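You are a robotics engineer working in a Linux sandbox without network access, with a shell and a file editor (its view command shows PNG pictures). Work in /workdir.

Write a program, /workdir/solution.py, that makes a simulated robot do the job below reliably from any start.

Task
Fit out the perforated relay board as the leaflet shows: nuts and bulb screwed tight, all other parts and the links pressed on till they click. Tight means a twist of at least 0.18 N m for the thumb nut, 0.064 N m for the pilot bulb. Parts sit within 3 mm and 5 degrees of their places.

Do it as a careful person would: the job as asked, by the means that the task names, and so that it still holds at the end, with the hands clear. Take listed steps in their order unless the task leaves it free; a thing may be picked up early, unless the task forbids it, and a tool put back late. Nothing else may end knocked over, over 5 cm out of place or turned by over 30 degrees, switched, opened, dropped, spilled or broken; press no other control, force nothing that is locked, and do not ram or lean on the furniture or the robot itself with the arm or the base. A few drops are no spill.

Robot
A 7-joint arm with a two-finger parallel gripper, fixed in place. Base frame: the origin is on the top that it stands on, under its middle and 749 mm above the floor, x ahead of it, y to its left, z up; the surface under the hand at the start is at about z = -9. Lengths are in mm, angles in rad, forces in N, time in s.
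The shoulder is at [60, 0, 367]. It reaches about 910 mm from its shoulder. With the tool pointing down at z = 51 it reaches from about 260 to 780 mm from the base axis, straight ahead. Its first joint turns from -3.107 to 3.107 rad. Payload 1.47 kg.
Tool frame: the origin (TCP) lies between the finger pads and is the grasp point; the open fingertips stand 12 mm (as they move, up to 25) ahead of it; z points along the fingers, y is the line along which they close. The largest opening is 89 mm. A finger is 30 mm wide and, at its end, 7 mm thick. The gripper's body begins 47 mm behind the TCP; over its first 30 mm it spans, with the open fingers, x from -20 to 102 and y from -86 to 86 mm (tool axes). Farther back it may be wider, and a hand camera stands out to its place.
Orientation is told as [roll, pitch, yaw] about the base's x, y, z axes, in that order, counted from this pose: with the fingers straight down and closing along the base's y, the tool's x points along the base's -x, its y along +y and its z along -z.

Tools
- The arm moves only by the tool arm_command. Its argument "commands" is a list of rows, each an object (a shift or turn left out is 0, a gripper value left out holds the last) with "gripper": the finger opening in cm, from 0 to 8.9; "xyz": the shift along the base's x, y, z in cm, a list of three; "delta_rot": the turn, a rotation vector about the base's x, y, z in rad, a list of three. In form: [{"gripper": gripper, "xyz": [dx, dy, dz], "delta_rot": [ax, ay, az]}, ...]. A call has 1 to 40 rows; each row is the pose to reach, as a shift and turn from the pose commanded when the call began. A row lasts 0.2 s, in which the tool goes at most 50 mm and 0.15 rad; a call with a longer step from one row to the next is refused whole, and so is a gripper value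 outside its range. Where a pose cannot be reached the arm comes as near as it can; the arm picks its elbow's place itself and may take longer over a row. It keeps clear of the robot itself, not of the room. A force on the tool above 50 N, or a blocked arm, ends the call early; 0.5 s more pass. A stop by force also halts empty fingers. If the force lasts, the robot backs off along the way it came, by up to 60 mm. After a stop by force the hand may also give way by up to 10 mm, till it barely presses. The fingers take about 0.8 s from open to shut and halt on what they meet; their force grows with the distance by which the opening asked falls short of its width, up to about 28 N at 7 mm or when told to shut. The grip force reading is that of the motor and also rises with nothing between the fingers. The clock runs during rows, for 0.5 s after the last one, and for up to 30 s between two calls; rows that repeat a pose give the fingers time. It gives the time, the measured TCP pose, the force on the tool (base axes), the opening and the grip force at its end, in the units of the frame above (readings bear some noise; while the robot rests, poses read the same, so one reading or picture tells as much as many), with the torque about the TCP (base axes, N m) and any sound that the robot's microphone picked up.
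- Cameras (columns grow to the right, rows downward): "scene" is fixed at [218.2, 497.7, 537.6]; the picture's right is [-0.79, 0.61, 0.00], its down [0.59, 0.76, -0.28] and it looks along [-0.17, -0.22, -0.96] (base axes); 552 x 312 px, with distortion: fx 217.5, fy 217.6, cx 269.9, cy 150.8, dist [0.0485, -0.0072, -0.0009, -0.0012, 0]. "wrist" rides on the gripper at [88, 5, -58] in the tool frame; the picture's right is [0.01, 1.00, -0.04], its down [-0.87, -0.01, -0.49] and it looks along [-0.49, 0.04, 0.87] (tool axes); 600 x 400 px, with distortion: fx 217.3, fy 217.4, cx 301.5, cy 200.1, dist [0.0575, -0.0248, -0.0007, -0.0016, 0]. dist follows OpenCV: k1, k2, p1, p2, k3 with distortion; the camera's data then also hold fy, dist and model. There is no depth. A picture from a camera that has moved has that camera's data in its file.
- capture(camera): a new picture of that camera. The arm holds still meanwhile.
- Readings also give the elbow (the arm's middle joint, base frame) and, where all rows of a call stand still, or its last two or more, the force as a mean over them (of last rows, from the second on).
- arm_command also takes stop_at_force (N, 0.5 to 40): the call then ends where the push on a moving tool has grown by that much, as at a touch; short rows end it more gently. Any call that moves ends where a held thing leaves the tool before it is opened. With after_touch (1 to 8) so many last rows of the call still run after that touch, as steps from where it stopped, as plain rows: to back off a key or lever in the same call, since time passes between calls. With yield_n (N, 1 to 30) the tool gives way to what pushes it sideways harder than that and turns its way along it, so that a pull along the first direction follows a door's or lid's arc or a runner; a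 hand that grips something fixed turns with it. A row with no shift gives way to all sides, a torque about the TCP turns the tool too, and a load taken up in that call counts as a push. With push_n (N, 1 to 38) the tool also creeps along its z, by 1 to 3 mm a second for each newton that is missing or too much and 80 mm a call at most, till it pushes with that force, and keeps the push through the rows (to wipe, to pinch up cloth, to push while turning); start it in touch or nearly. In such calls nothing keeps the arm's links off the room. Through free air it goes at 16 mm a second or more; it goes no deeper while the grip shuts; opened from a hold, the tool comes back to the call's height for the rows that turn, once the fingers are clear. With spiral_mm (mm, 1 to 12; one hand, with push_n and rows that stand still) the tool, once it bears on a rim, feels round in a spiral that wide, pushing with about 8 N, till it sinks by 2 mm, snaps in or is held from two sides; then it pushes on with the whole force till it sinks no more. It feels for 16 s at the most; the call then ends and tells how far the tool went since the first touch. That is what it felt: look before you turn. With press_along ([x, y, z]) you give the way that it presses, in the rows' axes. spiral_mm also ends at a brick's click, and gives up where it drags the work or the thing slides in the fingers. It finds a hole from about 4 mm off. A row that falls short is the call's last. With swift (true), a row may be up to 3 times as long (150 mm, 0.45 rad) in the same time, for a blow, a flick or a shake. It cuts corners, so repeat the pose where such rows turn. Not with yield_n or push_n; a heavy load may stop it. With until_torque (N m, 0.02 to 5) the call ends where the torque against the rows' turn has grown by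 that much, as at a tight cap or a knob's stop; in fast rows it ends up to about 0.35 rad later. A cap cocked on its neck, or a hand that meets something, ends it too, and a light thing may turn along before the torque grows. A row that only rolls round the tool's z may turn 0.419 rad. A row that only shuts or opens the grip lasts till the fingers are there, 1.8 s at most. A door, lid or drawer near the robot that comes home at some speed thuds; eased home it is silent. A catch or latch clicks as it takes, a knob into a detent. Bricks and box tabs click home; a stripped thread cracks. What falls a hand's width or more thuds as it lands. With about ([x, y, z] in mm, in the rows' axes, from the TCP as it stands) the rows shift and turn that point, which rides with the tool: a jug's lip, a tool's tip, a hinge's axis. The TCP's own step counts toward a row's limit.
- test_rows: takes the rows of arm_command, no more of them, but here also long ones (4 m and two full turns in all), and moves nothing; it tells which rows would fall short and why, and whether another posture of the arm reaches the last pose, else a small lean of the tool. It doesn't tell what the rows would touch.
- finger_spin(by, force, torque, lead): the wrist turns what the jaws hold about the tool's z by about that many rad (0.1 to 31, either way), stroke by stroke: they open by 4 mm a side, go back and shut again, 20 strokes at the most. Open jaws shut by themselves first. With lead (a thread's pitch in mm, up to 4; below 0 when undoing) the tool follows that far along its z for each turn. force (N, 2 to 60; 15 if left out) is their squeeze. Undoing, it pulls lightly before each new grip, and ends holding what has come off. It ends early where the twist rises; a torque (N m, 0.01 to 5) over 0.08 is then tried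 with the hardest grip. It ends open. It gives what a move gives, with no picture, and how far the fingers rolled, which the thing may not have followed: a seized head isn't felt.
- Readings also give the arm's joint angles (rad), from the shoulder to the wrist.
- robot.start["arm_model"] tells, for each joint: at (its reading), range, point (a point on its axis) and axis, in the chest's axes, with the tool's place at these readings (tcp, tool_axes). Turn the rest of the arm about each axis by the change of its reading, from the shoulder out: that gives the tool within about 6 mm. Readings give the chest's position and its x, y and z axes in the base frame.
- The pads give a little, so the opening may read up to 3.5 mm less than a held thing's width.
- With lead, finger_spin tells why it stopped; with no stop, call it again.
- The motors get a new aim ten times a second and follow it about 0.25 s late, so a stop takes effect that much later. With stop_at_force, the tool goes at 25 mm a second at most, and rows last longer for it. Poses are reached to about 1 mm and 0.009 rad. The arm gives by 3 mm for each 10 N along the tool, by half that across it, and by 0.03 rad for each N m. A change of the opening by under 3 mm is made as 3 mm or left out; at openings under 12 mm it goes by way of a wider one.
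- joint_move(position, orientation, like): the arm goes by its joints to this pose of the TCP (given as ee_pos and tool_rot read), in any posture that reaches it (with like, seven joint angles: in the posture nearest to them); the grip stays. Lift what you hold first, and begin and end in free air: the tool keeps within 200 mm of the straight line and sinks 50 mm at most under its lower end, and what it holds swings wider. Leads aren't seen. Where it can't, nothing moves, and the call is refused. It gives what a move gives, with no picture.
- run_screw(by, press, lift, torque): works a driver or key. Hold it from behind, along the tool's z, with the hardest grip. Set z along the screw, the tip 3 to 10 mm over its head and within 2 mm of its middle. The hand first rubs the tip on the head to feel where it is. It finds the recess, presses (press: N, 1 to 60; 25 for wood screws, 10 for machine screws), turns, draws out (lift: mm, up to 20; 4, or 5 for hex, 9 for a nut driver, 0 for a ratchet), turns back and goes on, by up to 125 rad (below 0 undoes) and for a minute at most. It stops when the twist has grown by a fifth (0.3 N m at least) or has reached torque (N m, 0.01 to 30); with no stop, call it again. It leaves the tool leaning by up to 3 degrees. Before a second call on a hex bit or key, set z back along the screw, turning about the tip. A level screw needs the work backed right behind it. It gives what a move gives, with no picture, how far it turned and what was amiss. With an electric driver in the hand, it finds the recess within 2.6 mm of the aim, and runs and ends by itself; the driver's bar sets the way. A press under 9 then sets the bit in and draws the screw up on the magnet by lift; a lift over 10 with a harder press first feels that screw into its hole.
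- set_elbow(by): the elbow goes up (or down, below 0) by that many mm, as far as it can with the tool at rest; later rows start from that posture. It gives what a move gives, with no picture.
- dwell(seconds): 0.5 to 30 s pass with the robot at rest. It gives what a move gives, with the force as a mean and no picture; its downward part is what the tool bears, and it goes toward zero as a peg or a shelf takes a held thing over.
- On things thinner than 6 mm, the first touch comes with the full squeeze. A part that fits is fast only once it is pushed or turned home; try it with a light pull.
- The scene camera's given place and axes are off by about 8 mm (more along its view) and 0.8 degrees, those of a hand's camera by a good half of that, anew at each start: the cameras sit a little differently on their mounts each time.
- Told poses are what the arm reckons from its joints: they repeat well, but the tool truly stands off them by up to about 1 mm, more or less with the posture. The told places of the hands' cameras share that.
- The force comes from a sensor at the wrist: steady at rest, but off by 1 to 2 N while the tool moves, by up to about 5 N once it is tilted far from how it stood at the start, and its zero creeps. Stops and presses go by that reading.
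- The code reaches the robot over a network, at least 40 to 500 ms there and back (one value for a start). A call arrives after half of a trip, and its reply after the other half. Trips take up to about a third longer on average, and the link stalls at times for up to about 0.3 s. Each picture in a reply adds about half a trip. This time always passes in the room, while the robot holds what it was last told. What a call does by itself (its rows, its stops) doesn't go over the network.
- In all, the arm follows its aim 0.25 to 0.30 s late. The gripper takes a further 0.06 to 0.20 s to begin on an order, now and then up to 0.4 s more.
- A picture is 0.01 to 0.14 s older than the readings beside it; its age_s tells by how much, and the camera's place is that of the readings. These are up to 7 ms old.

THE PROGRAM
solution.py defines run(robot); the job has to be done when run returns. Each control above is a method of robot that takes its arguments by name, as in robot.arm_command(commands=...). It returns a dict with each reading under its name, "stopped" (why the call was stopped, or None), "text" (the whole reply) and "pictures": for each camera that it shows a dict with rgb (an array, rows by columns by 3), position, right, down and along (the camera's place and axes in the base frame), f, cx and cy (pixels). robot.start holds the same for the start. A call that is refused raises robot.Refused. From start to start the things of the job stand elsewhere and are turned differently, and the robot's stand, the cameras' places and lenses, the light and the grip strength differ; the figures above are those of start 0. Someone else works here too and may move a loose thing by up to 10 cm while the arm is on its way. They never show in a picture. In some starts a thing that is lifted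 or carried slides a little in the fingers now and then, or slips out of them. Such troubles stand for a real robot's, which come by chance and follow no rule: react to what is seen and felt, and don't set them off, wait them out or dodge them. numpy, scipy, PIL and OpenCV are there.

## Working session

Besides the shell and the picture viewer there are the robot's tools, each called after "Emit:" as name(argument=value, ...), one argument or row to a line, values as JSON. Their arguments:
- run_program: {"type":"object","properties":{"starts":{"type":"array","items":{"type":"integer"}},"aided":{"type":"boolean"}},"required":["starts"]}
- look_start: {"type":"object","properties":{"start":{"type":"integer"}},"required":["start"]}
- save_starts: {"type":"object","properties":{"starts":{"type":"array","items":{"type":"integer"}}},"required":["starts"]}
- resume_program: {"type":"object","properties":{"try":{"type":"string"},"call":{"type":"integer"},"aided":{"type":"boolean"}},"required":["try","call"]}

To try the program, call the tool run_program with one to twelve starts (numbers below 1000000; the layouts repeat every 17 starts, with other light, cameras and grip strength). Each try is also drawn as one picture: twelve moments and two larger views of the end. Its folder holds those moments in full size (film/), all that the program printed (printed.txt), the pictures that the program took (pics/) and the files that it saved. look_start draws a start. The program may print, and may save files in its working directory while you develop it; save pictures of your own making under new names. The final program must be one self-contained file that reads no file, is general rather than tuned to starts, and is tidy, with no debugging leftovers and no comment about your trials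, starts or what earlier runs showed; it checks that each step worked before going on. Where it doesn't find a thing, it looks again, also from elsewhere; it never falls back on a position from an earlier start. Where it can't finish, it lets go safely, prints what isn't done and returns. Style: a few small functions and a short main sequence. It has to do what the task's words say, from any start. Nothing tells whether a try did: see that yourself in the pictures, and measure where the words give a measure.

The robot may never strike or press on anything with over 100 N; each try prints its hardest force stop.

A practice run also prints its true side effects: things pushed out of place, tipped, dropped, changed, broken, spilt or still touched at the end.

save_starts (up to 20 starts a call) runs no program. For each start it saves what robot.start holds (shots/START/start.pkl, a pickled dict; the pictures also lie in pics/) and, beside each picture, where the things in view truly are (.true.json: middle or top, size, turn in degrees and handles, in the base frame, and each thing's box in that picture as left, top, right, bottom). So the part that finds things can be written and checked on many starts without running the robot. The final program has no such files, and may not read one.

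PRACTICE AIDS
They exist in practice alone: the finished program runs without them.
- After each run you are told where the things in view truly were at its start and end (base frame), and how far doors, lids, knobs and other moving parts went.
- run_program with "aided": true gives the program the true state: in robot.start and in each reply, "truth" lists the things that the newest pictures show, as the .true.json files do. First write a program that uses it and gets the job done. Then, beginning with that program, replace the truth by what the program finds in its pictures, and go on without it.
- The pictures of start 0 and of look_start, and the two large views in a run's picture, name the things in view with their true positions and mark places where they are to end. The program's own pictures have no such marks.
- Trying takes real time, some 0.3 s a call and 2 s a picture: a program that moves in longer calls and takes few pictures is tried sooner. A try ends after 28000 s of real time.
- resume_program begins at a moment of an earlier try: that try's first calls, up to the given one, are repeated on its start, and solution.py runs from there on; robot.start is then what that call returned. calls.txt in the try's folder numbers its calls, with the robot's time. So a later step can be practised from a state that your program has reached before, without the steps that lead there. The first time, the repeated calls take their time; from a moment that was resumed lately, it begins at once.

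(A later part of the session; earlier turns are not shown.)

```bash
cd /workdir && cat src/10_base.py src/15_parts.py src/20_view.py
```

```text
"""Fits out the relay practice board as its leaflet shows, using the hand camera, touch and sound.

Lengths are in mm, angles in rad, forces in N; poses are 4x4 matrices in the robot's base frame.
"""
import re
from dataclasses import dataclass
from functools import cached_property, lru_cache
from itertools import chain, islice, permutations, product

import cv2
import numpy as np
from scipy import ndimage
from scipy.optimize import least_squares
from scipy.spatial import ConvexHull
from scipy.spatial.transform import Rotation

PI = np.pi


class Trouble(Exception):
    """A step did not work."""


# ---------------------------------------------------------------- geometry

def shift(x=0.0, y=0.0, z=0.0):
    pose = np.eye(4)
    pose[:3, 3] = x, y, z
    return pose


def turn(x=0.0, y=0.0, z=0.0):
    pose = np.eye(4)
    pose[:3, :3] = cv2.Rodrigues(np.array([x, y, z], float))[0]
    return pose


def nudge(step):
    """The pose made of a shift and a rotation vector."""
    return shift(*step[:3]) @ turn(*step[3:6])


def inv(pose):
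    return np.linalg.inv(pose)


def apply(pose, points):
    return np.asarray(points, float) @ pose[:3, :3].T + pose[:3, 3]


def rotvec(pose):
    return Rotation.from_matrix(pose[:3, :3]).as_rotvec()


def steps(pose):
    """The shift and the rotation vector of a pose."""
    return np.r_[pose[:3, 3], rotvec(pose)]


def norm(vectors):
    return np.linalg.norm(vectors, axis=-1)


def unit(vectors):
    return vectors / np.maximum(norm(vectors), 1e-9)[..., None]


def wrap(angle):
    return (angle + PI) % (2 * PI) - PI


def heading(pose):
    """The direction of a pose's x axis, seen from above."""
    return np.arctan2(pose[1, 0], pose[0, 0])


def tilt(pose):
    return np.arccos(np.clip(pose[2, 2], -1, 1))


def grid(*axes):
    return np.stack(np.meshgrid(*axes, indexing="ij"), -1).astype(float)


def best_of(pairs):
    """The pair with the highest score."""
    return max(pairs, key=lambda pair: pair[0])


DOWN = turn(x=PI)
TOOL_ZERO = turn(y=PI)


# ---------------------------------------------------------------- the parts, at their nominal size

COLOURS = {  # red, green and blue where the board's grey reads 100
    "grey": (96, 95, 91), "steel": (104, 104, 102), "slate": (87, 85, 82), "black": (36, 35, 33),
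    "cream": (131, 127, 119), "white": (140, 138, 132), "sky": (52, 76, 106), "blue": (40, 52, 92),
    "green": (45, 78, 43), "lime": (109, 133, 69), "yellow": (130, 103, 30), "orange": (135, 72, 27),
    "red": (114, 39, 33), "brown": (85, 50, 39), "brass": (80, 62, 32), "bronze": (38, 21, 7), "copper": (82, 57, 40),
    "wood": (82, 63, 44)}
SIDES, ROUND = (-1, 1), 24
BOARD = (165, 120, 16)  # half its length, half its width, its height
PITCH, HOLES = 6.4, np.array([47, 33])


class Solid:
    """A convex body of one colour."""

    def __init__(self, colour, corners):
        self.colour, self.corners = colour, np.reshape(corners, (-1, 3)).astype(float)
        self.planes = np.unique(ConvexHull(self.corners).equations.round(4), axis=0)

    def hit(self, origins, rays):
        """How far each ray goes to the solid (inf if it misses), and the normal there."""
        slopes = rays @ self.planes[:, :3].T + 1e-9
        lengths = -(origins @ self.planes[:, :3].T + self.planes[:, 3]) / slopes
        entries = np.where(slopes < 0, lengths, 0)
        entry, leave = entries.max(-1), np.where(slopes > 0, lengths, np.inf).min(-1)
        return np.where(entry < leave, entry, np.inf), self.planes[entries.argmax(-1), :3]


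def corners_of(solids):
    return np.vstack([solid.corners for solid in solids])


def moved(solids, pose):
    return [Solid(solid.colour, apply(pose, solid.corners)) for solid in solids]


def height_of(things, points):
    """How far these pairs of solids and pose reach up over each of the points."""
    drops = [solid.hit(apply(inv(pose), points + [0, 0, 500]), -pose[2, :3])[0] for solids, pose in things for solid in solids]
    return 500 - np.min([np.full(points.shape[:-1], 500), *drops], 0)


def box(colour, *spans, bevel=0):
    """A box from its three spans; a single number is half of a centred span."""
    corners = np.array(list(product(*(span if np.ndim(span) else (-span, span) for span in spans))))
    return Solid(colour, corners - bevel * np.sign(corners - corners.mean(0)) * (1 - np.eye(3))[:, None])


def spun(colour, outline, x=0, y=0):
    """A body of revolution from pairs of radius and height."""
    angles = np.arange(0.5, ROUND) * 2 * PI / ROUND
    return Solid(colour, [(x + r * np.cos(a), y + r * np.sin(a), z) for r, z in outline for a in angles])


def peg(colour, radius, low, high, x=0, y=0):
    return spun(colour, [(radius, low), (radius, high)], x, y)


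def relay(colour):
    return [box(colour, 22.6, (-11.5, 31), (57, 80)), box(colour, 22.6, (0, 31), (11, 57)), box("black", 22.6, 29.5, (0, 11)),
            box(colour, 22.6, (-30.8, -17), (11, 41.5)), box("black", 22.5, (-17, 0), (11, 57)),
            box("grey", 22.6, (1.5, 22.5), (77, 80.8)), box("grey", 22.6, (22.4, 31), (77, 82.7)),
            peg("blue", 5, 80, 85, -13.2, 11.7), peg("red", 2.8, 80, 82.5, .5, 11), peg("green", 3.3, 80, 84, 13, 8),
            box("black", (6, 19.7), (14.6, 22.4), (80, 81.1)),
            *(peg(ring, radius, z, z + rise, x, y) for ring, radius, rise in (("orange", 3.6, .8), ("black", 1.4, .9))
              for xs, y, z in (((-15.7, -5.2, 5.2, 15.7), -5.3, 80), ((-16, 0, 16), -24.4, 41.5)) for x in xs),
            *(box("copper", (x - 1, x + 1), (31, 46), (64.3, 66.3)) for x in (-12, 1.3, 14.5))]


def block(colour, label):
    body = [(x, side * y, z) for x in (-7.5, 7.5) for side in SIDES for y, z in ((24, 7), (24, 30), (17.2, 44))]
    return [Solid(colour, body), box(colour, 7.5, (18.5, 24), (0, 7)), box(colour, 7.5, (-24, -18.5), (0, 7)),
            box(label, 7, 4.1, (43, 44.2)), *(peg("steel", 3.8, 43, 44.5, 0, y) for y in (-10.5, 10.5))]


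def cover(colour):
    walls = [apply(turn(z=k * PI / 6), [(r, 0, z) for r in (5.3, 8.3) for z in (0, 8)]) for k in range(13)]
    return [spun(colour, [(8.1, 8), (8.1, 10), (7.1, 11)]), *(Solid(colour, pair) for pair in zip(walls, walls[1:]))]


def link(colour, half):
    bend = [shift(z=34.8 - half) @ turn(y=-a) for a in np.linspace(0, PI, 7)]
    ring = [(half + 2.1 * np.cos(a), 2.1 * np.sin(a), 0) for a in np.arange(8) * PI / 4]
    rings = [apply(pose, ring) for pose in [shift(z=10), *bend, shift(z=10) @ turn(y=PI)]]
    return [*(Solid(colour, pair) for pair in zip(rings, rings[1:])), *(peg("copper", 1.3, 0, 10, x) for x in (-half, half))]


RAIL = [box("steel", 150, 13.5, (0, 1)),
        *(box("steel", 150, (side * 12.5, side * y), (z, 7.5)) for side in SIDES for y, z in ((13.5, 0), (17.5, 6.5))),
        *(peg("black", 2.7, 1, 13.5, x) for x in (-84, -14)), *(peg("orange", 2.7, 1, 13.5, x) for x in (40, 70, 100))]
NUT = [peg("black", 12.6, 8, 17.7), peg("brass", 6.7, 0, 8)]
FUSE_BASE = [box("cream", 12.7, 27.8, (0, 10.6), bevel=.8), box("brass", 7.3, 7.2, (10, 12)),
             *(box("cream", 12.5, (side * 7.2, side * 20.7), (9, 20.8)) for side in SIDES),
             *(box("cream", (side * 7.3, side * 12.5), 8, (9, 20.8)) for side in SIDES),
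             *(peg("steel", 2.8, 10, 12, 0, y) for y in (-23.7, 23.7))]
BREAKER = [box("black", 16.5, 33, (0, 26.2), bevel=2), box("red", 6.7, (-13.4, -2.7), (26, 34.6)),
           box("white", 13.1, (3.5, 11.6), (26, 26.6)), *(peg("steel", 3, 26, 27, x, y) for x in (-8, 8) for y in (-25, 25))]
SWITCH = [box("cream", 17.4, 26, (0, 16.7), bevel=2.5), box("lime", 6.9, (-8.7, 19.1), (16, 21.4)),
          peg("steel", 2.4, 16, 18, 0, -17.7)]
LAMPHOLDER = [box("cream", 23, 23, (0, 11.3), bevel=3.3), spun("cream", [(20, 11), (12, 18)]), peg("cream", 12.5, 17, 31.3),
              peg("bronze", 7.4, 31, 31.4), *(peg("steel", 2.6, 10, 11.8, x, y) for x in (-17, 17) for y in (-17, 17))]
BULB = [spun("orange", [(6.2, 19.8), (11.3, 29), (13.8, 37), (14.1, 44), (13.2, 51), (9.9, 56.5), (4, 60)]),
        peg("steel", 6.2, 0, 20)]
CARRIER = [box("brown", 9.8, 17.9, (9, 24.7), bevel=.8), box("white", 4.2, 8.3, (24, 24.9)), peg("brass", 5, 0, 9)]
X, Y = 0, PI / 2
LEAN, PUSH = 9, 38  # the forces that ease a part onto its seat, and that press it home


@dataclass(eq=False)
class Part:
    """One part of the kit. Its frame stands under it, and is turned like its host's once it is in place."""
    name: str
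    solids: list
    folds: int = 1  # how many turns about its z look alike
    grips: list = ()  # each: the way to close along, the width, the point to hold and how far the fingertips go past it
    host: "Part" = None
    seat: tuple = (0, 0, 0)  # its place in the host's frame
    entry: tuple = (0, 0)  # heights over the seat: where it meets the host's rim, and below which it has gone in
    rack: tuple = (0, 0, 0, 0)  # what it is laid out on: half the length and width, the height, and that of its foot
    thread: tuple = None  # the torque to reach and the lead
    clicks: bool = True
    forces: tuple = (LEAN, PUSH)  # to use while it is held
    spots: list = ()  # where the fingertips may press on it, told like grips; if none, on the middle of its top
    needs: "Part" = None  # what has to be fitted before it, if that is not its host
    pose: np.ndarray = None
    rack_pose: np.ndarray = None
    strayed: bool = False  # whether it may lie otherwise than it was laid out
    mounted: bool = False
    done: bool = False

    def resize(self, size):
        spots = self.spots or [(X, 0, (0, 0, self.corners[:, 2].max()), 0)]
        self.spots, self.grips = ([(axis, *(np.multiply(length, size) for length in lengths)) for axis, *lengths in grips]
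                                  for grips in (spots, self.grips))
        self.solids = moved(self.solids, size * np.eye(4))
        self.seat, self.entry, self.rack = (np.multiply(lengths, size) for lengths in (self.seat, self.entry, self.rack))
        return self

    @property
    def goal(self):
        return self.host.pose @ shift(*self.seat)

    @property
    def corners(self):
        return corners_of(self.solids)

    @cached_property
    def middle(self):
        volumes = [ConvexHull(solid.corners).volume for solid in self.solids]
        return np.average([solid.corners.mean(0) for solid in self.solids], 0, volumes)

    @cached_property
    def rests(self):
        """The poses in which it can lie on a level top, with its middle over that top's origin; the most upright first."""
        planes, rests = ConvexHull(self.corners).equations, []
        heights = -planes @ [*self.middle, 1]
        for height, up in sorted(zip(heights, -planes[:, :3]), key=lambda face: face[0]):
            steady = height < 3.6 * heights.min() + 3 and max(planes @ [*self.middle - height * up, 1]) < 0.01
            if steady and all(pose[2, :3] @ up < 0.9 for rest in rests for pose in self.alike(rest)):
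                tumble = turn(y=-np.arctan2(norm(up[:2]), up[2])) @ turn(z=-np.arctan2(up[1], up[0]))
                rests.append(shift(z=height) @ tumble @ shift(*-self.middle))
        return sorted(rests, key=tilt)

    def alike(self, pose):
        """The poses that cannot be told from this one."""
        return [pose @ turn(z=2 * PI * k / self.folds) for k in range(self.folds)]


def kit(size):
    """The board, and after it the parts in the leaflet's order."""
    board = Part("board", [box("grey", *BOARD[:2], (-BOARD[2], 0)), *(peg("steel", 3, 0, 14, x, 52) for x in (-135, 135)),
                           *(peg("brass", 2.5, 0, 8, x, y) for x in (-118, -46, 30, 110) for y in (-78, -46))])
    rail = Part("rail", RAIL, 1, [(Y, 35, (x, 0, 5), 3.3) for x in (0, 30, -30, 60, -60)], board, (0, 52, 0), (14, 5),
                rack=(120, 13, 10, 11.5), clicks=False)
    nuts = [Part(f"{side} nut", NUT, ROUND, [(X, 25.2, (0, 0, 14), 4.5)], board, (x, 52, 1), (12, 8.5),
                 thread=(0.27, 0.7), clicks=False, needs=rail) for side, x in (("left", -135), ("right", 135))]
    relays = [Part(f"{name} relay", relay(colour), 1, [(X, 45.2, (0, 0, 60), 15), (Y, 61.8, (0, 0, 30), 10)], rail,
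                   (x, 0, 1), (12.5, 10), spots=[(Y, 0, (0, -6, 81), 0), (Y, 0, (6, 27, 82.7), 0)])
              for name, colour, x in (("grey", "grey", -84), ("blue", "sky", -14))]
    blocks = [Part(f"{name} block", block(colour, label), 2, [(Y, 48, (0, 0, 25), 8), (X, 15, (0, 0, 36), 16)], rail,
                   (x, 0, 1), (7.5, 4.8))
              for name, colour, label, x in (("grey", "slate", "white", 40), ("blue", "blue", "white", 70),
                                             ("green", "green", "yellow", 100))]
    covers = [Part(f"{colour} cover", cover(colour), ROUND, [(X, 16.2, (0, 0, 7), 3.5)], host, (-13.2, 11.6, 80.5), (4.5, 2),
                   forces=(LEAN, 0)) for colour, host in zip(("red", "white"), relays)]
    links = [Part(f"{colour} link", link(colour, half), 2, [(X, 2 * half + 4.2, (0, 0, 25), 8), (Y, 4.2, (0, 0, 28), 6)],
                  host, seat, (10.5, 5.5), rack=(24, 12, 21, 9))
             for colour, half, host, seat in zip(("blue", "yellow", "red", "green"), (5.2, 5.2, 8, 8), relays * 2,
                                                 [(0, -5.3, 72)] * 2 + [(-8, -24.4, 33.5), (8, -24.4, 33.5)])]
    neck = [(k * PI / 8, 25, (0, 0, 25), 7) for k in (0, 2, 1, 3)]
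    front = [Part(name, solids, folds, grips, board, (x, -62, 0), (8, 5.5), spots=[(*way, (0, 0, z), 0) for *way, z in spots])
             for name, solids, folds, grips, x, *spots in (
                 ("fuse base", FUSE_BASE, 2, [(X, 25.4, (0, 0, 15), 10), (Y, 55.6, (0, 0, 6), 4)], -118, (X, 0, 20.8), (Y, 46, 12)),
                 ("breaker", BREAKER, 1, [(X, 33, (0, 0, 19), 12), (Y, 66, (0, 0, 19), 12)], -46, (X, 20, 26.6), (Y, 36, 27)),
                 ("switch", SWITCH, 1, [(X, 34.8, (0, 0, 10), 7), (Y, 52, (0, 0, 10), 7)], 30, (X, 20, 16.7), (Y, 42, 16.7)),
                 ("lampholder", LAMPHOLDER, 4, [*neck, (X, 46, (0, 0, 6), 3)], 110, (PI / 4, 43, 11.5), (X, 35, 13.5)))]
    bulb = Part("bulb", BULB, ROUND, [(X, 28.2, (0, 0, 40), 10)], front[3], (0, 0, 13.5), (18, 9),
                rack=(26, 26, 19, 4), thread=(0.1, 3.0), clicks=False)
    carrier = Part("fuse carrier", CARRIER, 2, [(X, 19.6, (0, 0, 19), 6), (Y, 35.8, (0, 0, 19), 6)], front[0],
                   (0, 0, 12.3), (9.7, 7.5), rack=(26, 26, 19, 11), forces=(22, PUSH))
    return [part.resize(size) for part in (board, rail, *nuts, *relays, *blocks, *covers, *links, *front, bulb, carrier)]


def fingertip(gap):
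    """How far the fingertips stand ahead of the TCP."""
    return np.sqrt(55 ** 2 - (gap / 2 - 9) ** 2) - 29.9


def hand(gap):
    """The spans of the boxes that make up the hand's half on the tool's +y side."""
    side, tip = gap / 2, fingertip(gap)
    finger = [[(-15, 15), (side, side + thick), (-60, tip - back)] for thick, back in ((8, 0), (17, 36), (34, 49), (50, 65))]
    return np.array([*finger, [(-20, 20), (-1, side + 50), (-90, -47)], [(0, 108), (-1, 34), (-110, -47)],
                     *([(-x, x), (-1, 80 - x), (-280, -78)] for x in (24, 40, 56))])



# ---------------------------------------------------------------- pictures

@lru_cache(8)
def pixel_rays(size, focal, centre, dist):
    """For each pixel, its point at a depth of 1 in the camera's frame."""
    pixels = grid(*map(range, size)).swapaxes(0, 1)
    flat = cv2.undistortPoints(((pixels - centre) / focal).reshape(-1, 1, 2), np.eye(3), dist)
    return np.insert(flat.reshape(pixels.shape), 2, 1, 2).astype(np.float32)


class View:
    """A picture of the hand camera with its lens and pose."""

    def __init__(self, picture, tool=None, gap=None, mount=np.eye(4)):
        self.told = shift(*picture["position"])
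        axes = np.array([picture["right"], picture["down"], picture["along"]]).T
        self.told[:3, :3] = Rotation.from_matrix(axes).as_matrix()
        self.pose, self.tool, self.gap = self.told @ mount, tool, gap
        self.focal = np.array([picture["f"], picture.get("fy", picture["f"])])
        self.centre = np.array([picture["cx"], picture["cy"]])
        self.dist = np.array(picture.get("dist", np.zeros(5)), float)
        self.rgb = np.asarray(picture["rgb"], np.float32)
        self.size = self.rgb.shape[1::-1]
        self.rays = pixel_rays(self.size, *map(tuple, (self.focal, self.centre, self.dist)))
        self.hues = self.least_misfit = None

    @cached_property
    def fingers(self):
        """The depth of the fingers, drawn a little large, at each pixel."""
        half = [box("black", *spans + [(-1, 5.5 if k else 1.5), (-0.7, 2), (0, 1.5)]) for k, spans in enumerate(hand(self.gap)[:5])]
        return depth_of(self, [(half, self.tool @ np.diag([1, side, 1, 1])) for side in SIDES])

    def project(self, points):
        """The pixels of points; those outside the lens's field land far off the picture."""
        local = (points - self.pose[:3, 3]) @ self.pose[:3, :3]
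        x, y = np.moveaxis(local[..., :2] / np.maximum(local[..., 2:], 1.0), -1, 0)
        k1, k2, p1, p2, k3 = self.dist
        r = np.minimum(x * x + y * y, 1.1 * np.sum((self.centre / self.focal) ** 2))
        gain = 1 + r * (k1 + r * (k2 + r * k3)) + np.clip(2 * (p1 * y + p2 * x), -0.1, 0.1)
        return np.stack([x * gain + p2 * r, y * gain + p1 * r], -1) * self.focal + self.centre

    def sample(self, image, points, fine=1, beyond=np.nan):
        """What an image of this view holds at a grid of points, made that many times finer."""
        pixels = cv2.resize(np.float32(np.clip(self.project(points), -9999, 9999)), None, fx=fine, fy=fine)
        return cv2.remap(image, pixels, None, cv2.INTER_LINEAR, borderValue=(beyond,) * 4)


def smooth(image, sigma):
    return cv2.GaussianBlur(np.asarray(image, np.float32), (0, 0), sigma).reshape(image.shape)


def spread(image, known, sigma):
    """The image made up from its known pixels alone, near ones first."""
    both = np.dstack([image * known[..., None], known])
    both = smooth(both, sigma) + 0.01 * smooth(both, 3 * sigma) + 1e-5 * both.mean((0, 1)) + 1e-20
    return both[..., :-1] / both[..., -1:]


def frame_of(view, solids, pose, margin):
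    """The corners of the picture's part that holds the solids."""
    pixels = view.project(apply(pose, corners_of(solids)))
    return np.clip([pixels.min(0) - margin, pixels.max(0) + margin + 1], 0, view.size).astype(int)


def window(frame):
    return np.s_[frame[0][1]:frame[1][1], frame[0][0]:frame[1][0]]


def draw(view, solids, pose, frame, fine=1):
    """The depth, colour number and normal of the solids in a frame of the view, at fine samples a pixel."""
    camera = inv(pose) @ view.pose
    rays = cv2.resize(view.rays[window(frame)], None, fx=fine, fy=fine) @ camera[:3, :3].T
    depth, colours, normals = np.full(rays.shape[:2], np.inf), np.full(rays.shape[:2], -1), np.zeros(rays.shape)
    for solid in solids:
        patch = window((np.clip(frame_of(view, [solid], pose, 3), *frame) - frame[0]) * fine)
        length, normal = solid.hit(camera[:3, 3], rays[patch])
        nearer = length < depth[patch]
        depth[patch][nearer], normals[patch][nearer] = length[nearer], normal[nearer]
        colours[patch][nearer] = list(COLOURS).index(solid.colour)
    return depth, colours, normals


def depth_of(view, things):
    """The depth at each pixel of the nearest of these pairs of solids and pose."""
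    depth = np.full(view.size[::-1], np.inf, np.float32)
    for solids, pose in things:
        frame = frame_of(view, solids, pose, 3)
        if np.ptp(frame, axis=0).all():
            depth[window(frame)] = np.minimum(depth[window(frame)], draw(view, solids, pose, frame)[0])
    return depth
```

```bash
cd /workdir && cat src/30_fit.py src/35_light.py src/37_find.py src/55_board.py
```

```text
# ---------------------------------------------------------------- matching shapes to pictures

def paint(view, front, solids, pose, blur):
    """The solids painted into a frame of the view, in the shades that fit the picture best.

    Front is the depth of all other things. Gives None where too little shows.
    """
    frame = frame_of(view, solids, pose, 6 + 3 * blur)
    patch, size = window(frame), frame[1] - frame[0]
    if size.min() < 8:
        return None
    fine = int(np.clip(250 / np.sqrt(size.prod()), 1, 4))
    depth, colours, normals = draw(view, solids, pose, frame, fine)
    layers = [np.isfinite(depth), np.nan_to_num(depth, posinf=0)]
    lights = np.dstack([np.ones(depth.shape), normals / 2, grid(*(np.linspace(-.5, .5, n) for n in depth.shape))])
    layers += [lights * (colours == colour)[..., None] for colour in np.unique(colours[colours >= 0])]
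    layers = np.dstack(layers).astype(np.float32).reshape(size[1], fine, size[0], fine, -1).mean((1, 3))
    inside = layers[..., 0] > 0
    depth = spread(layers[..., 1:2] / (layers[..., :1] + 1e-9), inside, 3)
    clear = front[patch] > depth[..., 0] - 1
    away = ndimage.distance_transform_edt(~inside)
    used = (away < 2 + 2 * blur) & (smooth(clear, blur) > 0.9)
    if (inside & used).sum() < 8:
        return None
    photo = np.sqrt(128 * (view.rgb[patch] + 6))
    ground = spread(photo, (away > 1.5 + blur) & clear, 2 + blur)
    layers = smooth(layers, np.hypot(blur, 0.7))
    model, real = ground * (1 - layers[..., :1]), smooth(photo, blur)
    basis = layers[used][:, 2:].astype(float)
    shades = np.linalg.solve(basis.T @ basis + 0.01 * np.eye(basis.shape[1]), basis.T)
    model += layers[..., 2:] @ (shades @ (real - model)[used])
    edges = [np.stack(np.gradient(image, axis=(1, 0)), -1)[used] for image in (model, real)]
    points = apply(inv(pose) @ view.pose, (view.rays[patch] * depth)[used])
    return points, (real - model)[used], edges, ground[used], basis, shades


def compare(view, front, solids, pose, blur):
    """Normal equations for the nudge that makes the solids match the picture; the edges explained, and all edges."""
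    painting = paint(view, front, solids, pose, blur)
    if painting is None:
        return np.zeros((7, 7)), np.zeros(2)
    points, errors, (drawn, seen), ground, basis, shades = painting
    pixels = [view.project(apply(pose @ nudge(step), points)) for step in 1e-3 * np.eye(7, 6)]
    terms = np.dstack([drawn @ (1e3 * (np.dstack(pixels[:6]) - pixels[6][..., None])), errors])
    terms -= np.tensordot(basis, np.tensordot(shades, terms, 1), 1)
    shadow = unit(ground)[..., None]
    terms -= 0.6 * shadow * (shadow * terms).sum(1, keepdims=True)
    error = norm(terms[..., 6])
    terms = (terms / np.hypot(error, 2 * np.median(error) + 1)[:, None, None]).reshape(-1, 7)
    explained = 1 - np.sum((seen - drawn) ** 2) / np.sum(seen ** 2 + 1e-9)
    return terms.T @ terms / (2 + 6 * blur ** 2), np.array([explained, 1]) * len(points) ** 0.5


def match(sights, solids, pose, doubt, blurs=(3, 2, 2, 1.5, 1, 1, .7, .7, 1)):
    """How well the solids explain the sights, and their refined pose; doubt limits its six ways to move."""
    total, stiffness = np.zeros(6), 1 / np.square(doubt)
    for blur in blurs:
        sums, edges = map(sum, zip(*(compare(*sight, solids, pose @ nudge(total), blur) for sight in sights)))
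        total -= np.linalg.solve(sums[:6, :6] + np.diag(stiffness), sums[:6, 6] + stiffness * total)
    return edges[0] / (edges[1] + 1e-9), pose @ nudge(total)


# ---------------------------------------------------------------- telling colours apart

TONE = np.float32([(1 / 3, 1 / 3, 1 / 3), (.707, 0, -.707), (-.408, .816, -.408)])


def hues_of(rgb):
    """Log brightness and two colour contrasts."""
    light = np.float32(rgb).mean(-1, keepdims=True) + 6
    return np.concatenate([np.log(light), np.float32(rgb) @ TONE[1:].T / light], -1)


def commonest(logs):
    """The densest cluster among the logs of colours."""
    logs = logs[::1 + len(logs) // 600]
    alike = norm((logs - logs[:, None]) @ TONE.T / [0.4, 0.04, 0.03]) < 1
    return np.median(logs[alike[alike.sum(1).argmax()]], 0)


def ground_in(view, board, size):
    """Which pixels look at the board's top, which at the table around it, and their places on a board of nominal size."""
    camera = inv(board) @ view.pose
    rays = view.rays @ camera[:3, :3].T
    x, y, _ = np.moveaxis(camera[:3, 3] - rays * camera[2, 3] / np.minimum(rays[..., 2:], -0.01), -1, 0)
    edge = np.where(np.isinf(view.fingers), np.maximum(abs(x) - BOARD[0] * size, abs(y) - BOARD[1] * size), 1)
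    return edge < 0, (edge > 15) & (abs(x) < 600) & (y > -260) & (y < np.where(abs(x) < 250, 190, 260)), np.dstack([x, y]) / size


def holes_hidden(view, places):
    """For each pixel: from -1 where the board's holes show to 1 where they should but do not."""
    grey, perforated = np.log(view.rgb.mean(2, keepdims=True) + 6), (abs(places) < PITCH * (HOLES / 2 - 1)).all(2)
    waves = np.clip(grey - smooth(grey, 2), -0.1, 0.1) * np.exp(2j * PI * places / PITCH)
    strength = np.hypot(*(smooth(wave, view.focal[0] / 40) for wave in (waves.real, waves.imag))).min(2)
    usual = np.percentile(np.r_[strength[perforated], 0.01], 80)
    return perforated * np.clip(1.5 - 4 * strength / usual, -1, 1)


def table_tint(views, board, size):
    """The log of the table's colour against the board's."""
    differences = []
    for view in views:
        logs = np.log(smooth(view.rgb, 2) + 6)
        on_board, on_table, _ = ground_in(view, board, size)
        near = ndimage.distance_transform_edt(~on_board) < view.focal[0] / 2
        differences.append(commonest(logs[on_table & near]) - commonest(logs[on_board]))
    return np.median(differences, 0)


def misfit(seen, hue, looseness=1):
    """Minus the log of how likely a surface of that hue is to look as seen."""
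    way, strength = unit(hue[..., 1:] + np.float32([0.001, 0])), looseness * norm(hue[..., 1:])
    light, u, v = np.moveaxis(seen - hue, -1, 0)
    along, across = np.hypot(0.06, 0.3 * strength), np.hypot(0.035, 0.14 * strength)
    squares = (light / 0.3) ** 2 + ((u * way[..., 0] + v * way[..., 1]) / along) ** 2
    return (squares + ((v * way[..., 0] - u * way[..., 1]) / across) ** 2 + np.log(along * across / 0.002)) / 2


def read_hues(view, board, size, tint):
    """Gives the view its hues, with the light taken out by what the table and the board show of it."""
    on_board, on_table, places = ground_in(view, board, size)
    ground = np.float32(np.where(on_board[..., None], 0, tint) + np.log(106))
    light = (np.log(smooth(view.rgb, 2) + 6) - ground)[2::4, 2::4]
    known = (on_board | on_table)[2::4, 2::4]
    known &= norm((light - commonest(light[known])) @ TONE.T / [0.8, 0.08, 0.05]) < 1
    light = cv2.resize(spread(light, known, view.focal[0] / 30), view.size)
    view.hues = hues_of((smooth(view.rgb, 0.6) + 6) / np.exp(light) - 6)
    misfits = [misfit(view.hues, hues_of(rgb)) - 0.7 * (name == "wood") for name, rgb in COLOURS.items()]
    misfits.append(misfit(view.hues, hues_of(np.exp(ground - 0.1) - 6), 0.4) - 1 + np.float32(holes_hidden(view, places)))
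    view.least_misfit = np.minimum(np.min(misfits, 0), 5)


def likeness(view, colour):
    """For each pixel, how well this colour explains it against the best of all colours and the ground."""
    return np.exp(view.least_misfit - misfit(view.hues, hues_of(COLOURS[colour])))


# ---------------------------------------------------------------- finding parts by their colours

CELL = 2.0


def marks_of(solids, rest):
    """What a shape shows from above: for each colour its weight and points, and last the points just beside it."""
    half, sky = int(norm(apply(rest, corners_of(solids))[:, :2]).max()) + 8, 1e5
    view = View({"position": (0, 0, sky), "right": (1, 0, 0), "down": (0, -1, 0), "along": (0, 0, -1),
                 "f": sky, "cx": half, "cy": half, "rgb": np.zeros((2 * half, 2 * half))})
    depth, colours, _ = draw(view, solids, rest, np.array([(0, 0), view.size]))
    away, nearest = ndimage.distance_transform_edt(colours < 0, return_indices=True)
    points = apply(view.pose, view.rays * depth[tuple(nearest)][..., None])
    areas = np.bincount(colours[colours >= 0])
    patches = [(colour, colours == colour) for colour in np.argsort(-areas) if areas[colour] > 30]
    marks = []
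    for colour, patch in patches + [(patches[0][0], abs(away - 4.5) < 1)]:
        inset = ndimage.distance_transform_edt(patch)
        spots = np.random.default_rng(0).permutation(points[inset >= min(2, inset.max() / 2)])[:40]
        marks.append((list(COLOURS)[colour], areas[colour] ** 0.25, spots))
    return marks


def evidence(sights, colour, layers):
    """How much of a colour the sights show at each of these grids of points, trusting steep rays most."""
    sums = 0
    for view, front in sights:
        weight = np.maximum(-unit(view.rays) @ np.float32(view.pose[2, :3]), 0) ** 4 * (smooth(np.isinf(front), 1) > 0.95)
        image = np.dstack([likeness(view, colour) * weight, weight])
        sums += np.array([view.sample(image, points, 4, 0) for points in layers])
    return sums[..., 0] / np.maximum(sums[..., 1], 0.3 * min(len(sights), 4))


def search(sights, solids, rest, yaws, ground, reach, bases=()):
    """The scores and poses, best first, of the places for a shape that rests on the ground or on one of the bases."""
    colours, weights, spots = zip(*marks_of(solids, rest))
    radius = norm(spots[-1][:, :2]).max()
    counts = np.ceil((np.array(reach) + radius) / (4 * CELL)) + 2
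    nodes = grid(*(np.arange(-count, count + 1) * 4 * CELL for count in counts), [0])[:, :, 0]
    nodes[..., 2] = height_of(bases, apply(ground, nodes))
    cells = cv2.resize(nodes, None, fx=4, fy=4).reshape(-1, 3)
    heights, levels = zip(*(np.unique((points[:, 2] / 3).round() * 3, return_inverse=True) for points in spots))
    stacks = [evidence(sights, colour, [apply(ground @ shift(z=z), nodes) for z in zs]) for colour, zs in zip(colours, heights)]
    stacks[-1] = 1 - stacks[-1]
    middle = spots[0][:, :2].mean(0)
    promise = smooth(stacks[0][np.bincount(levels[0]).argmax()], min(norm(spots[0][:, :2] - middle).max() + 6, 30) / CELL / 2)
    promise = ndimage.maximum_filter(promise, 1 + 2 * int(norm(middle) / CELL)).ravel() + 1e-6
    promise *= (abs(cells[:, :2]) <= reach).all(1)
    places = np.flatnonzero(promise > min(0.3 * promise.max(), 0.06))
    best, turns = np.zeros((2, len(places)))
    for yaw in np.arange(0, yaws, min(2.5 / radius, 0.15)):
        scores = 1
        for weight, points, level, stack in zip(weights, spots, levels, stacks):
            offsets = np.c_[level, (apply(turn(z=yaw), points)[:, :2] / CELL).round()] @ stack.strides // stack.itemsize
            scores *= (stack.take(offsets.astype(int)[:, None] + places).mean(0) + 0.03) ** (weight / sum(weights))
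        best, turns = np.maximum(scores, best), np.where(scores > best, yaw, turns)
    while best.any():
        peak = best.argmax()
        yield best[peak], ground @ shift(*cells[places[peak]]) @ turn(z=turns[peak]) @ rest
        best[norm(cells[places] - cells[places[peak]]) < max(radius, 20)] = 0

# ---------------------------------------------------------------- finding the board

def spot_board(views):
    """The rough pose of the board's top: the grey rectangle with table all round it."""
    points = grid(np.arange(-100, 800, 4), np.arange(-700, 700, 4), [5])[:, :, 0]
    near = abs(norm(points[..., :2]) - 370) < 170
    maps = []
    for view in views:
        logs = np.log(view.sample(cv2.GaussianBlur(view.rgb, (0, 0), 1.5), points) + 5)
        logs -= np.nanmedian(logs[near], 0)
        grey = np.clip((logs[..., 2] - logs[..., 0]) / 0.1 - 1, -1, 1)
        maps.append(np.where(logs.mean(2) > -0.6, grey, 0))
    greyness, best = sum(maps).astype(np.float32), (-np.inf,)
    for yaw in np.arange(-PI, 0, 0.03):
        x, y = abs(grid(*[np.arange(-248, 249, 4)] * 2) @ turn(z=yaw)[:2, :2]).transpose(2, 0, 1)
        edge = np.maximum(x - 172, y - 124)
        score = cv2.filter2D(greyness, -1, (edge < -6) - 2.0 * (abs(edge - 20) < 14), borderType=cv2.BORDER_CONSTANT)
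        best = max(best, (score.max(), yaw, score.argmax()))
    pose = shift(*points.reshape(-1, 3)[best[2]]) @ turn(z=best[1])
    return pose if inv(pose)[1, 3] < 0 else pose @ turn(z=PI)


def dark_spots(view, plane):
    """The small dark spots that the view shows on a plane, in the plane's x and y."""
    points = grid(np.arange(-200, 200, .8), np.arange(-160, 160, .8), [0])[:, :, 0]
    grey = np.log(view.sample(view.rgb.mean(2), apply(plane, points)) + 10)
    depth = np.nan_to_num(cv2.GaussianBlur(grey, (0, 0), 3.0) - cv2.GaussianBlur(grey, (0, 0), 1.5))
    i, j = np.nonzero(((depth == ndimage.maximum_filter(depth, 7)) & (depth > 0.015))[1:-1, 1:-1])
    middle = depth[i + 1, j + 1]
    offsets = [(a - b) / (2 * (a + b - 2 * middle) - 1e-9)
               for a, b in ((depth[i, j + 1], depth[i + 2, j + 1]), (depth[i + 1, j], depth[i + 1, j + 2]))]
    return points[i + 1, j + 1, :2] + 0.8 * np.transpose(offsets)


def find_holes(view, plane):
    """The pixels of the board's holes and their places on the board."""
    def pixels(spots):
        return view.project(apply(plane, np.insert(spots, 2, 0, -1)))

    spots = dark_spots(view, plane)
    z = spots @ [1, 1j]
    waves = np.outer(2 * PI / PITCH / np.arange(.8, 1.25, .005), np.exp(1j * np.arange(-.15, .15, .005))).ravel()
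    phases = np.outer(waves, z[::4])
    wave = waves[np.argmax(abs(np.exp(1j * phases.real).sum(1)) + abs(np.exp(1j * phases.imag).sum(1)))]
    index = np.c_[(wave * z).real, (wave * z).imag]
    index = (index - np.angle(np.exp(1j * index).sum(0))) / (2 * PI) + 40
    for limit in (0.3, 0.2, 0.15, 0.12):
        good = (norm(index - index.round()) < limit) & (abs(index - 40).max(1) < 39)
        if good.sum() < 400:
            raise Trouble("the board's holes are not in view")
        warp = cv2.findHomography(spots[good], index[good].round())[0]
        index = cv2.perspectiveTransform(spots[None], warp)[0]
    spots, index = spots[good], index[good].round().astype(int)
    nodes = pixels(cv2.perspectiveTransform(grid(range(81), range(81)), inv(warp)))
    votes = np.float32(-0.3) * (abs(nodes - view.centre) < view.centre - 12).all(2)
    votes[tuple(index.T)] = 1
    counts = cv2.matchTemplate(votes, np.ones(HOLES, np.float32), cv2.TM_CCORR)
    index = index - np.unravel_index(counts.argmax(), counts.shape) - (HOLES - 1) / 2
    inside = (abs(index) < HOLES / 2).all(1)
    return pixels(spots[inside]), np.insert(index[inside] * PITCH, 2, 0, 1)


def board_in_camera(view, plane):
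    """The pose of a board of nominal size in the camera's frame."""
    pixels, places = find_holes(view, plane)
    fit = least_squares(lambda step: (view.project(apply(plane @ nudge(step), places)) - pixels).ravel(),
                        np.zeros(6), loss="soft_l1", f_scale=0.2)
    return inv(view.pose) @ plane @ nudge(fit.x)


def calibrate(views, plane, height):
    """The pose of the board's top, the size of all things and the error of the camera's mount."""
    seen = [board_in_camera(view, plane) for view in views]

    def misfit(x):
        errors = [x[:6] / [5, 5, 5, .01, .01, .01], x[9:11] / 0.001, [(plane[2, 3] + x[8] - height) / 0.2]]
        for view, board in zip(views, seen):
            sized = shift(*board[:3, 3] * x[12]) @ board
            error = inv(plane @ nudge(x[6:12])) @ view.told @ nudge(x) @ sized
            errors += [error[:3, 3] / 0.3, rotvec(error) / 0.0015]
        return np.concatenate(errors)

    fit = least_squares(misfit, np.zeros(13), loss="soft_l1", f_scale=3, x_scale="jac")
    return plane @ nudge(fit.x[6:12]), 1 + fit.x[12], nudge(fit.x)


def find_board(arm, reach):
    """Looks for the board, feels its height and sets the camera right; gives its pose, its size and the table's tint."""
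    arm.move(shift(z=max(0, 350 - arm.pose[2, 3])) @ arm.pose, 0)
    sides = np.array([0.8, 0, -0.8]) * np.copysign(1, arm.pose[1, 3])
    board = spot_board([arm.look_from(upright(shift(*SHOULDER) @ turn(z=side) @ [reach, 0, 350, 1]), 305) for side in sides])
    views = [arm.look_from(upright(within(apply(board, (x, 0, 0)), 45), spin) @ turn(y=lean) @ shift(z=-distance), 50)
             for x, spin, lean, distance in ((0, -2.1, .45, 170), (-70, -1.1, 0, 80), (0, 0, -.25, 120),
                                             (0, 1.1, .45, 170), (70, 2.1, 0, 80))]
    heights = []
    for x in (70, -70):
        arm.travel(upright(apply(board, (x, 20, 55))), 45)
        if not arm.lower(55)["stopped"]:
            raise Trouble("the board is not where it seemed")
        heights.append(arm.pose[2, 3] - fingertip(arm.gap))
    board, size, arm.mount = calibrate(views, board, np.mean(heights))
    return board, size, table_tint(views, board, size)
```

```bash
cd /workdir && cat src/50_arm.py
```

```text
# ---------------------------------------------------------------- the arm

SHOULDER, MAST = np.array([60.0, 0.0]), np.array([-112.0, 172.0])
STAND = [box("black", (-165, 139), (-132, 218), (62, 116)), peg("black", 117, -20, 12), peg("black", 100, 0, 62)], np.eye(4)
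STAND_ROOM = [box("black", (-165, 141), (-133, 219), (-30, 106))], np.eye(4)  # what the hand keeps out of
WRIST = (0, 0, -247)  # in the tool's frame
LEVERS = np.array([500, 500, 500, 450, 250, 250, 120])  # about how far each joint moves the hand for a rad
GIVE = np.array([0.25, 0.25, 0.38])  # how far the tool gives way for each newton
OPEN, RELEASE = 88.0, 2.5  # the widest opening, and how far each finger goes back to let go


def azimuth(point):
    return np.arctan2(*(point[:2] - SHOULDER)[::-1])


def inner_limit(height):
    """How near to the shoulder's axis the upright tool moves freely at that height."""
    return 220 + 0.7 * np.clip(height - 130, 0, 200)


def within(point, inset=0.0):
    """The point, moved that far inside the range of the upright tool."""
    radius = np.clip(norm(point[:2] - SHOULDER), max(inner_limit(0) + inset, inner_limit(point[2] + 20)), 745 - inset)
    side = min(azimuth(point), 1.8 - inset / radius)
    return np.r_[SHOULDER + radius * np.array([np.cos(side), np.sin(side)]), point[2]]


def under_wrist(pose):
    """Where the TCP would be if the tool hung straight down from the wrist."""
    return apply(pose, WRIST) + WRIST


def upright(point, spin=0.0):
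    """The tool pointing down at a point, its camera turned by spin from the side away from the arm."""
    return shift(*point[:3]) @ turn(z=azimuth(point) + spin) @ DOWN


def raised(pose, height):
    """The pose itself if it is that high and not too near to the shoulder, or else one above it that is."""
    point = under_wrist(pose)
    rise = max(height - pose[2, 3], inner_limit(point[2]) - 2 - norm(point[:2] - SHOULDER))
    return shift(*within(point + [0, 0, rise], rise / 5) - point) @ pose if rise > 0 else pose


def between(start, end, step=45.0, swing=0.14):
    """Poses along the straight way from start to end, one for each row."""
    way, spin = end[:3, 3] - start[:3, 3], rotvec(inv(start) @ end)
    count = int(np.ceil(max(norm(way) / step, norm(spin) / swing, 1e-6)))
    return [shift(*way * k / count) @ start @ turn(*spin * k / count) for k in range(1, count + 1)]


def stages(start, end, leg):
    """Joint angles from start to end, which move the hand by at most that much from one to the next."""
    return np.linspace(start, end, 2 + int(norm((end - start) * LEVERS) / leg))


def path_through(stops):
    return [pose for a, b in zip(stops, stops[1:]) if not np.allclose(a, b, atol=1e-3) for pose in between(a, b)]


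@lru_cache(64)
def hand_points(width, slack=0.0, step=4.0):
    """Points of the hand, in the tool's frame, as it opens from a width by the slack on each side."""
    points = []
    for spans, coarse in zip(hand(width), (1, 2, 2, 3, 3, 3, 7, 7, 7)):
        spans[1, 1] += slack
        points.append(grid(*(np.linspace(a, b, 2 + int((b - a) / step / coarse)) for a, b in spans)).reshape(-1, 3))
    return np.vstack([np.vstack(points) * [1, side, 1] for side in SIDES])


def clearance(points, things, enough, upward=1):
    """How far the points keep from the things, up to enough; room above a thing counts upward times."""
    for solids, pose in things:
        corners = apply(pose, corners_of(solids))
        near = apply(inv(pose), points[((points > corners.min(0) - enough) & (points < corners.max(0) + enough)).all(1)])
        for solid in solids if len(near) else ():
            planes = solid.planes / norm(solid.planes[:, :3] @ pose[:3, :3].T / [1, 1, upward])[:, None]
            enough = min(enough, (near @ planes[:, :3].T + planes[:, 3]).max(1).min())
            if enough <= 0:
                return 0
    return enough


def relief(things, floor):
    """A function that tells how far points have to rise to pass freely over the things and the floor's height."""
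    def cells(points):
        return np.int32(np.clip(points[:, :2] / 4 + 250.5, 0, 499))

    heights = np.full((500, 500), floor, np.float32)
    shapes = [apply(pose, solid.corners) for solids, pose in things for solid in solids]
    for corners in sorted(shapes, key=lambda shape: shape[:, 2].max()):
        cv2.fillConvexPoly(heights, cv2.convexHull(cells(corners)), max(corners[:, 2].max(), floor))
    heights = cv2.dilate(heights, cv2.getStructuringElement(cv2.MORPH_ELLIPSE, (7, 7))).T + 15
    return lambda points: (heights[tuple(cells(points).T)] - points[:, 2]).max()


class Arm:
    """Moves the tool to absolute poses and keeps the latest readings."""

    def __init__(self, robot):
        self.robot, self.model = robot, robot.start["arm_model"]
        self.chest = shift(*robot.start["chest position"])
        self.mount, self.zero = np.eye(4), np.zeros(3)
        self.owed, self.popped = 0, False  # how many clicks are yet to be heard; whether something came loose
        self.misses = []  # poses at which something went wrong
        self.read(robot.start)

    def read(self, reply):
        self.reply = reply
        self.aim = self.pose = shift(*reply["ee_pos"])
        self.pose[:3, :3] = Rotation.from_euler("xyz", reply["tool_rot"]).as_matrix() @ TOOL_ZERO[:3, :3]
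        self.gap, self.force = reply["finger_gap"], reply["wrist_force"] - self.zero
        self.joints = np.array(reply["joint angles"])
        return reply

    def call(self, control, **arguments):
        try:
            reply = getattr(self.robot, control)(**arguments)
        except self.robot.Refused as refusal:
            raise Trouble(refusal) from refusal
        sounds = "".join(re.findall("heard.*", reply["text"]))
        self.owed = max(self.owed + sounds.count("pop") - sounds.count("snap"), 0)
        self.popped = bool(self.owed) and (self.popped or "pop" in sounds)
        return self.read(reply) if "ee_pos" in reply else reply

    def rows(self, poses, gap=None, **options):
        """Runs through the poses, and notes the commanded pose that the next rows count from."""
        for first in range(0, len(poses), 40):
            start, batch = self.aim, poses[first:first + 40]
            commands = [{"xyz": ((pose - start)[:3, 3] / 10).tolist(), "delta_rot": rotvec(pose @ inv(start)).tolist(),
                         **({} if gap is None else {"gripper": float(np.clip(gap, 0, OPEN)) / 10})} for pose in batch]
            reply = self.call("arm_command", commands=commands, **options)
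            if "on the row's line" in reply["text"]:
                way = unit((batch[-1] - start)[:3, 3])
                self.aim = shift(*way * (way @ (self.pose - start)[:3, 3])) @ start
            if reply["stopped"] or "out of reach" in reply["text"] or "push_n" in options:
                break
            self.aim = batch[-1]
        return self.reply

    def move(self, pose, gap=None, step=45.0, rest=1, **options):
        return self.rows(between(self.aim, pose, step) + [pose] * rest, gap, **options)

    def grip(self):
        """Shuts the fingers, and again if a jolt has halted them."""
        for _ in range(3):
            if not self.rows([self.aim], 0)["stopped"]:
                break

    def lift(self, distance):
        return self.move(shift(z=distance) @ self.aim, step=8, rest=0)

    def lower(self, distance):
        """Goes down from free air until something is touched; forces count from here."""
        self.zero = self.zero + self.force
        return self.move(shift(z=-distance) @ self.aim, step=1, rest=0, stop_at_force=4)

    def press(self, force, done):
        """Pushes down in small steps, steering against drift but yielding to side forces; tells whether that force did it."""
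        line = self.aim
        for _ in range(16):
            if done() or self.force[2] > force - 1.5:
                break
            drift = np.clip((line - self.pose)[:2, 3] + GIVE[:2] * self.force[:2], -1.5, 1.5)
            aim = nudge(np.r_[0.8 * drift, -min(GIVE[2] * (force - self.force[2]), 2), 0.7 * rotvec(line @ inv(self.pose))])
            if self.move(shift(*self.aim[:3, 3]) @ aim @ shift(*-self.aim[:3, 3]) @ self.aim, step=0.45, rest=0)["stopped"]:
                break
        result = done()
        if norm(self.force) > 3:
            self.move(shift(*(self.pose - line)[:3, 3] - 0.1 * GIVE * self.force) @ line, step=2.5)
            self.ease()
        return result

    def ease(self):
        """Gives way until the tool is all but free of load."""
        for _ in range(4):
            if norm(self.force - [0, 0, 2]) > 3:
                self.move(shift(*np.clip(0.8 * GIVE * (self.force - [0, 0, 2]), -2, 2)) @ self.aim, step=2)
                self.aim = self.pose

    def forward(self, joints):
        """The tool's pose at these joint angles, and each joint's axis and a point on it."""
        pose, axes, points = self.chest, [], []
        for angle, axis, point in zip(joints - self.model["at"], np.array(self.model["axis"]), np.array(self.model["point"])):
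            axes.append(pose[:3, :3] @ axis)
            points.append(apply(pose, point))
            pose = pose @ shift(*point) @ turn(*axis * angle) @ shift(*-point)
        tool = shift(*self.model["tcp"])
        tool[:3, :3] = np.array(self.model["tool_axes"]).T
        return pose @ tool, np.array(axes), np.array(points)

    def solve(self, pose, joints, margins=0.0):
        """The joint angles near these that reach the pose, or None."""
        low, high = (np.array(self.model["range"]) + np.outer(margins, [1, -1])).T
        swivel = joints[2]
        for _ in range(40):
            high[2] = max(swivel, np.interp(joints[3], [1.9, 2.9], [2.3, 0.3]))  # the folded forearm must pass the shoulder
            joints = np.clip(joints, low, high)
            tool, axes, points = self.forward(joints)
            error = np.r_[(pose - tool)[:3, 3] / 300, rotvec(pose @ inv(tool))]
            if norm(error) < 1e-3:
                return joints
            slopes = np.c_[np.cross(axes, tool[:3, 3] - points) / 300, axes].T
            step = np.linalg.pinv(slopes) @ error
            slopes[:, (joints <= low) & (step < 0) | (joints >= high) & (step > 0)] = 0
            step = slopes.T @ np.linalg.solve(slopes @ slopes.T + 1e-4 * np.eye(6), error)
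            joints = joints + step * min(1, 0.4 / norm(step))
        return None

    def posture(self, pose):
        """Joint angles that reach the pose with the elbow high and the arm clear of its column and mast, or None."""
        point = under_wrist(pose)
        side, outside = azimuth(point), norm(point[:2] - SHOULDER) > inner_limit(point[2]) - 2
        seed = np.array([min(side, 1.3), 0.3, max(side - 1.3, 0), 2.2, 0, 0.6, wrap(side - heading(pose))])
        joints = self.solve(pose, seed, [.1, .1, .1, .03, .1, .1, .04]) if outside else None
        if joints is None:
            return None
        points = self.forward(joints)[2][:, :2]
        return joints if norm(np.linspace(points[1:], points[:-1]) - MAST).min() > 118 and norm(points[4] - SHOULDER) > 124 else None

    def reaches(self, pose):
        """Whether the tool gets to the pose from above."""
        return self.posture(pose) is not None and self.posture(raised(pose, pose[2, 3] + 40)) is not None

    def sweep(self, start, end):
        """The tool's poses as the joints go evenly from start to end."""
        return [self.forward(joints)[0] for joints in stages(start, end, 25)]

    def swing(self, pose, joints):
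        """Goes to the pose by the joints."""
        angles = Rotation.from_matrix((pose @ TOOL_ZERO)[:3, :3]).as_euler("xyz")
        try:
            self.call("joint_move", position=pose[:3, 3].tolist(), orientation=angles.tolist(), like=joints.tolist())
            self.aim = self.pose if self.reply["stopped"] else pose
        except Trouble:
            self.rows(path_through([self.aim, *self.sweep(self.joints, joints)[1:-1], pose]) + [pose])
        self.check_at(pose)

    def check_at(self, pose):
        """Makes sure that the tool is at the pose. If the arm is cramped, it stretches out to be free for the next try."""
        stopped = self.reply["stopped"]
        if "left the tool" in (stopped or ""):
            raise Trouble("it has slipped out of the fingers")
        if stopped or norm((pose - self.pose)[:3, 3]) > 15:
            self.misses.append(pose)
            point = under_wrist(self.pose)
            if not stopped:
                self.move(shift(*within(point + [0, 0, 20], 130) - point) @ self.pose, step=5, stop_at_force=5)
            raise Trouble(f"the arm did not get there ({stopped or 'out of reach'})")

    def route(self, pose, seeds, bow, rise_of):
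        """The stops of a way to the pose that is bowed outward by that much, each as low as it may be, with its joint angles."""
        stops, low = [self.aim], min(self.aim[2, 3], pose[2, 3])
        for k, seed in enumerate(seeds[1:-1], 1):
            tool = self.forward(seed)[0]
            stops.append(shift(*unit(tool[:2, 3] - SHOULDER) * bow * np.sin(PI * k / (len(seeds) - 1)), low - tool[2, 3]) @ tool)
        heights = np.full(len(seeds), low - 1)
        for _ in range(15):
            tools, before = [raised(*pair) for pair in zip([*stops, pose], heights)], heights.copy()
            postures = [self.solve(*pair) for pair in zip(tools[:-1], seeds)] + [self.posture(tools[-1])]
            for k, ends in enumerate(zip(postures, postures[1:])):
                level = min(tools[k][2, 3], tools[k + 1][2, 3])
                rises = [(level, 15)] if any(end is None for end in ends) else [(tool[2, 3], rise_of(tool)) for tool in self.sweep(*ends)]
                needed = max((max(z, level) + rise + 2 for z, rise in rises if rise > 0), default=-np.inf)
                heights[k:k + 2] = np.maximum(heights[k:k + 2], needed)
            if (heights == before).all():
                return list(zip(tools, postures))
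        return []

    def travel(self, pose, floor, things=(STAND_ROOM,), gap=None, load=()):
        """Goes to the pose over the floor's height and the things. A load goes by the way that keeps it lowest."""
        def exposure(stops):
            places = np.array([self.aim, *(tool for tool, _ in stops), pose])[:, :3, 3]
            return norm(np.diff(places, axis=0)) @ (places[1:, 2] + places[:-1, 2] - 2 * floor) if stops else np.inf

        points, rise_of = np.vstack([hand_points(self.gap, 0, 8), *load]), relief(things, floor)
        postures = (self.posture(raised(pose, pose[2, 3] + rise)) for rise in range(0, 200, 15))
        last = next((joints for joints in postures if joints is not None), self.joints)
        leg, bows = (70, range(-150, 151, 50)) if len(load) else (700, [0])
        way = min((self.route(pose, stages(self.joints, last, leg), bow, lambda tool: rise_of(apply(tool, points))) for bow in bows),
                  key=exposure)
        if not way:
            self.misses.append(pose)
            raise Trouble("there is no free way")
        if way[0][0] is not self.aim:
            self.move(way[0][0], step=25, rest=0)
            self.check_at(way[0][0])
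        for stop in way[1:]:
            self.swing(*stop)
        if self.aim is not pose or gap is not None and abs(gap - self.gap) > 1:
            self.move(pose, gap, stop_at_force=10)
            self.check_at(pose)

    def look(self):
        return View(self.call("capture", camera="wrist")["pictures"]["wrist"], self.pose, self.gap, self.mount)

    def look_from(self, pose, floor):
        self.travel(pose, floor)
        return self.look()
```

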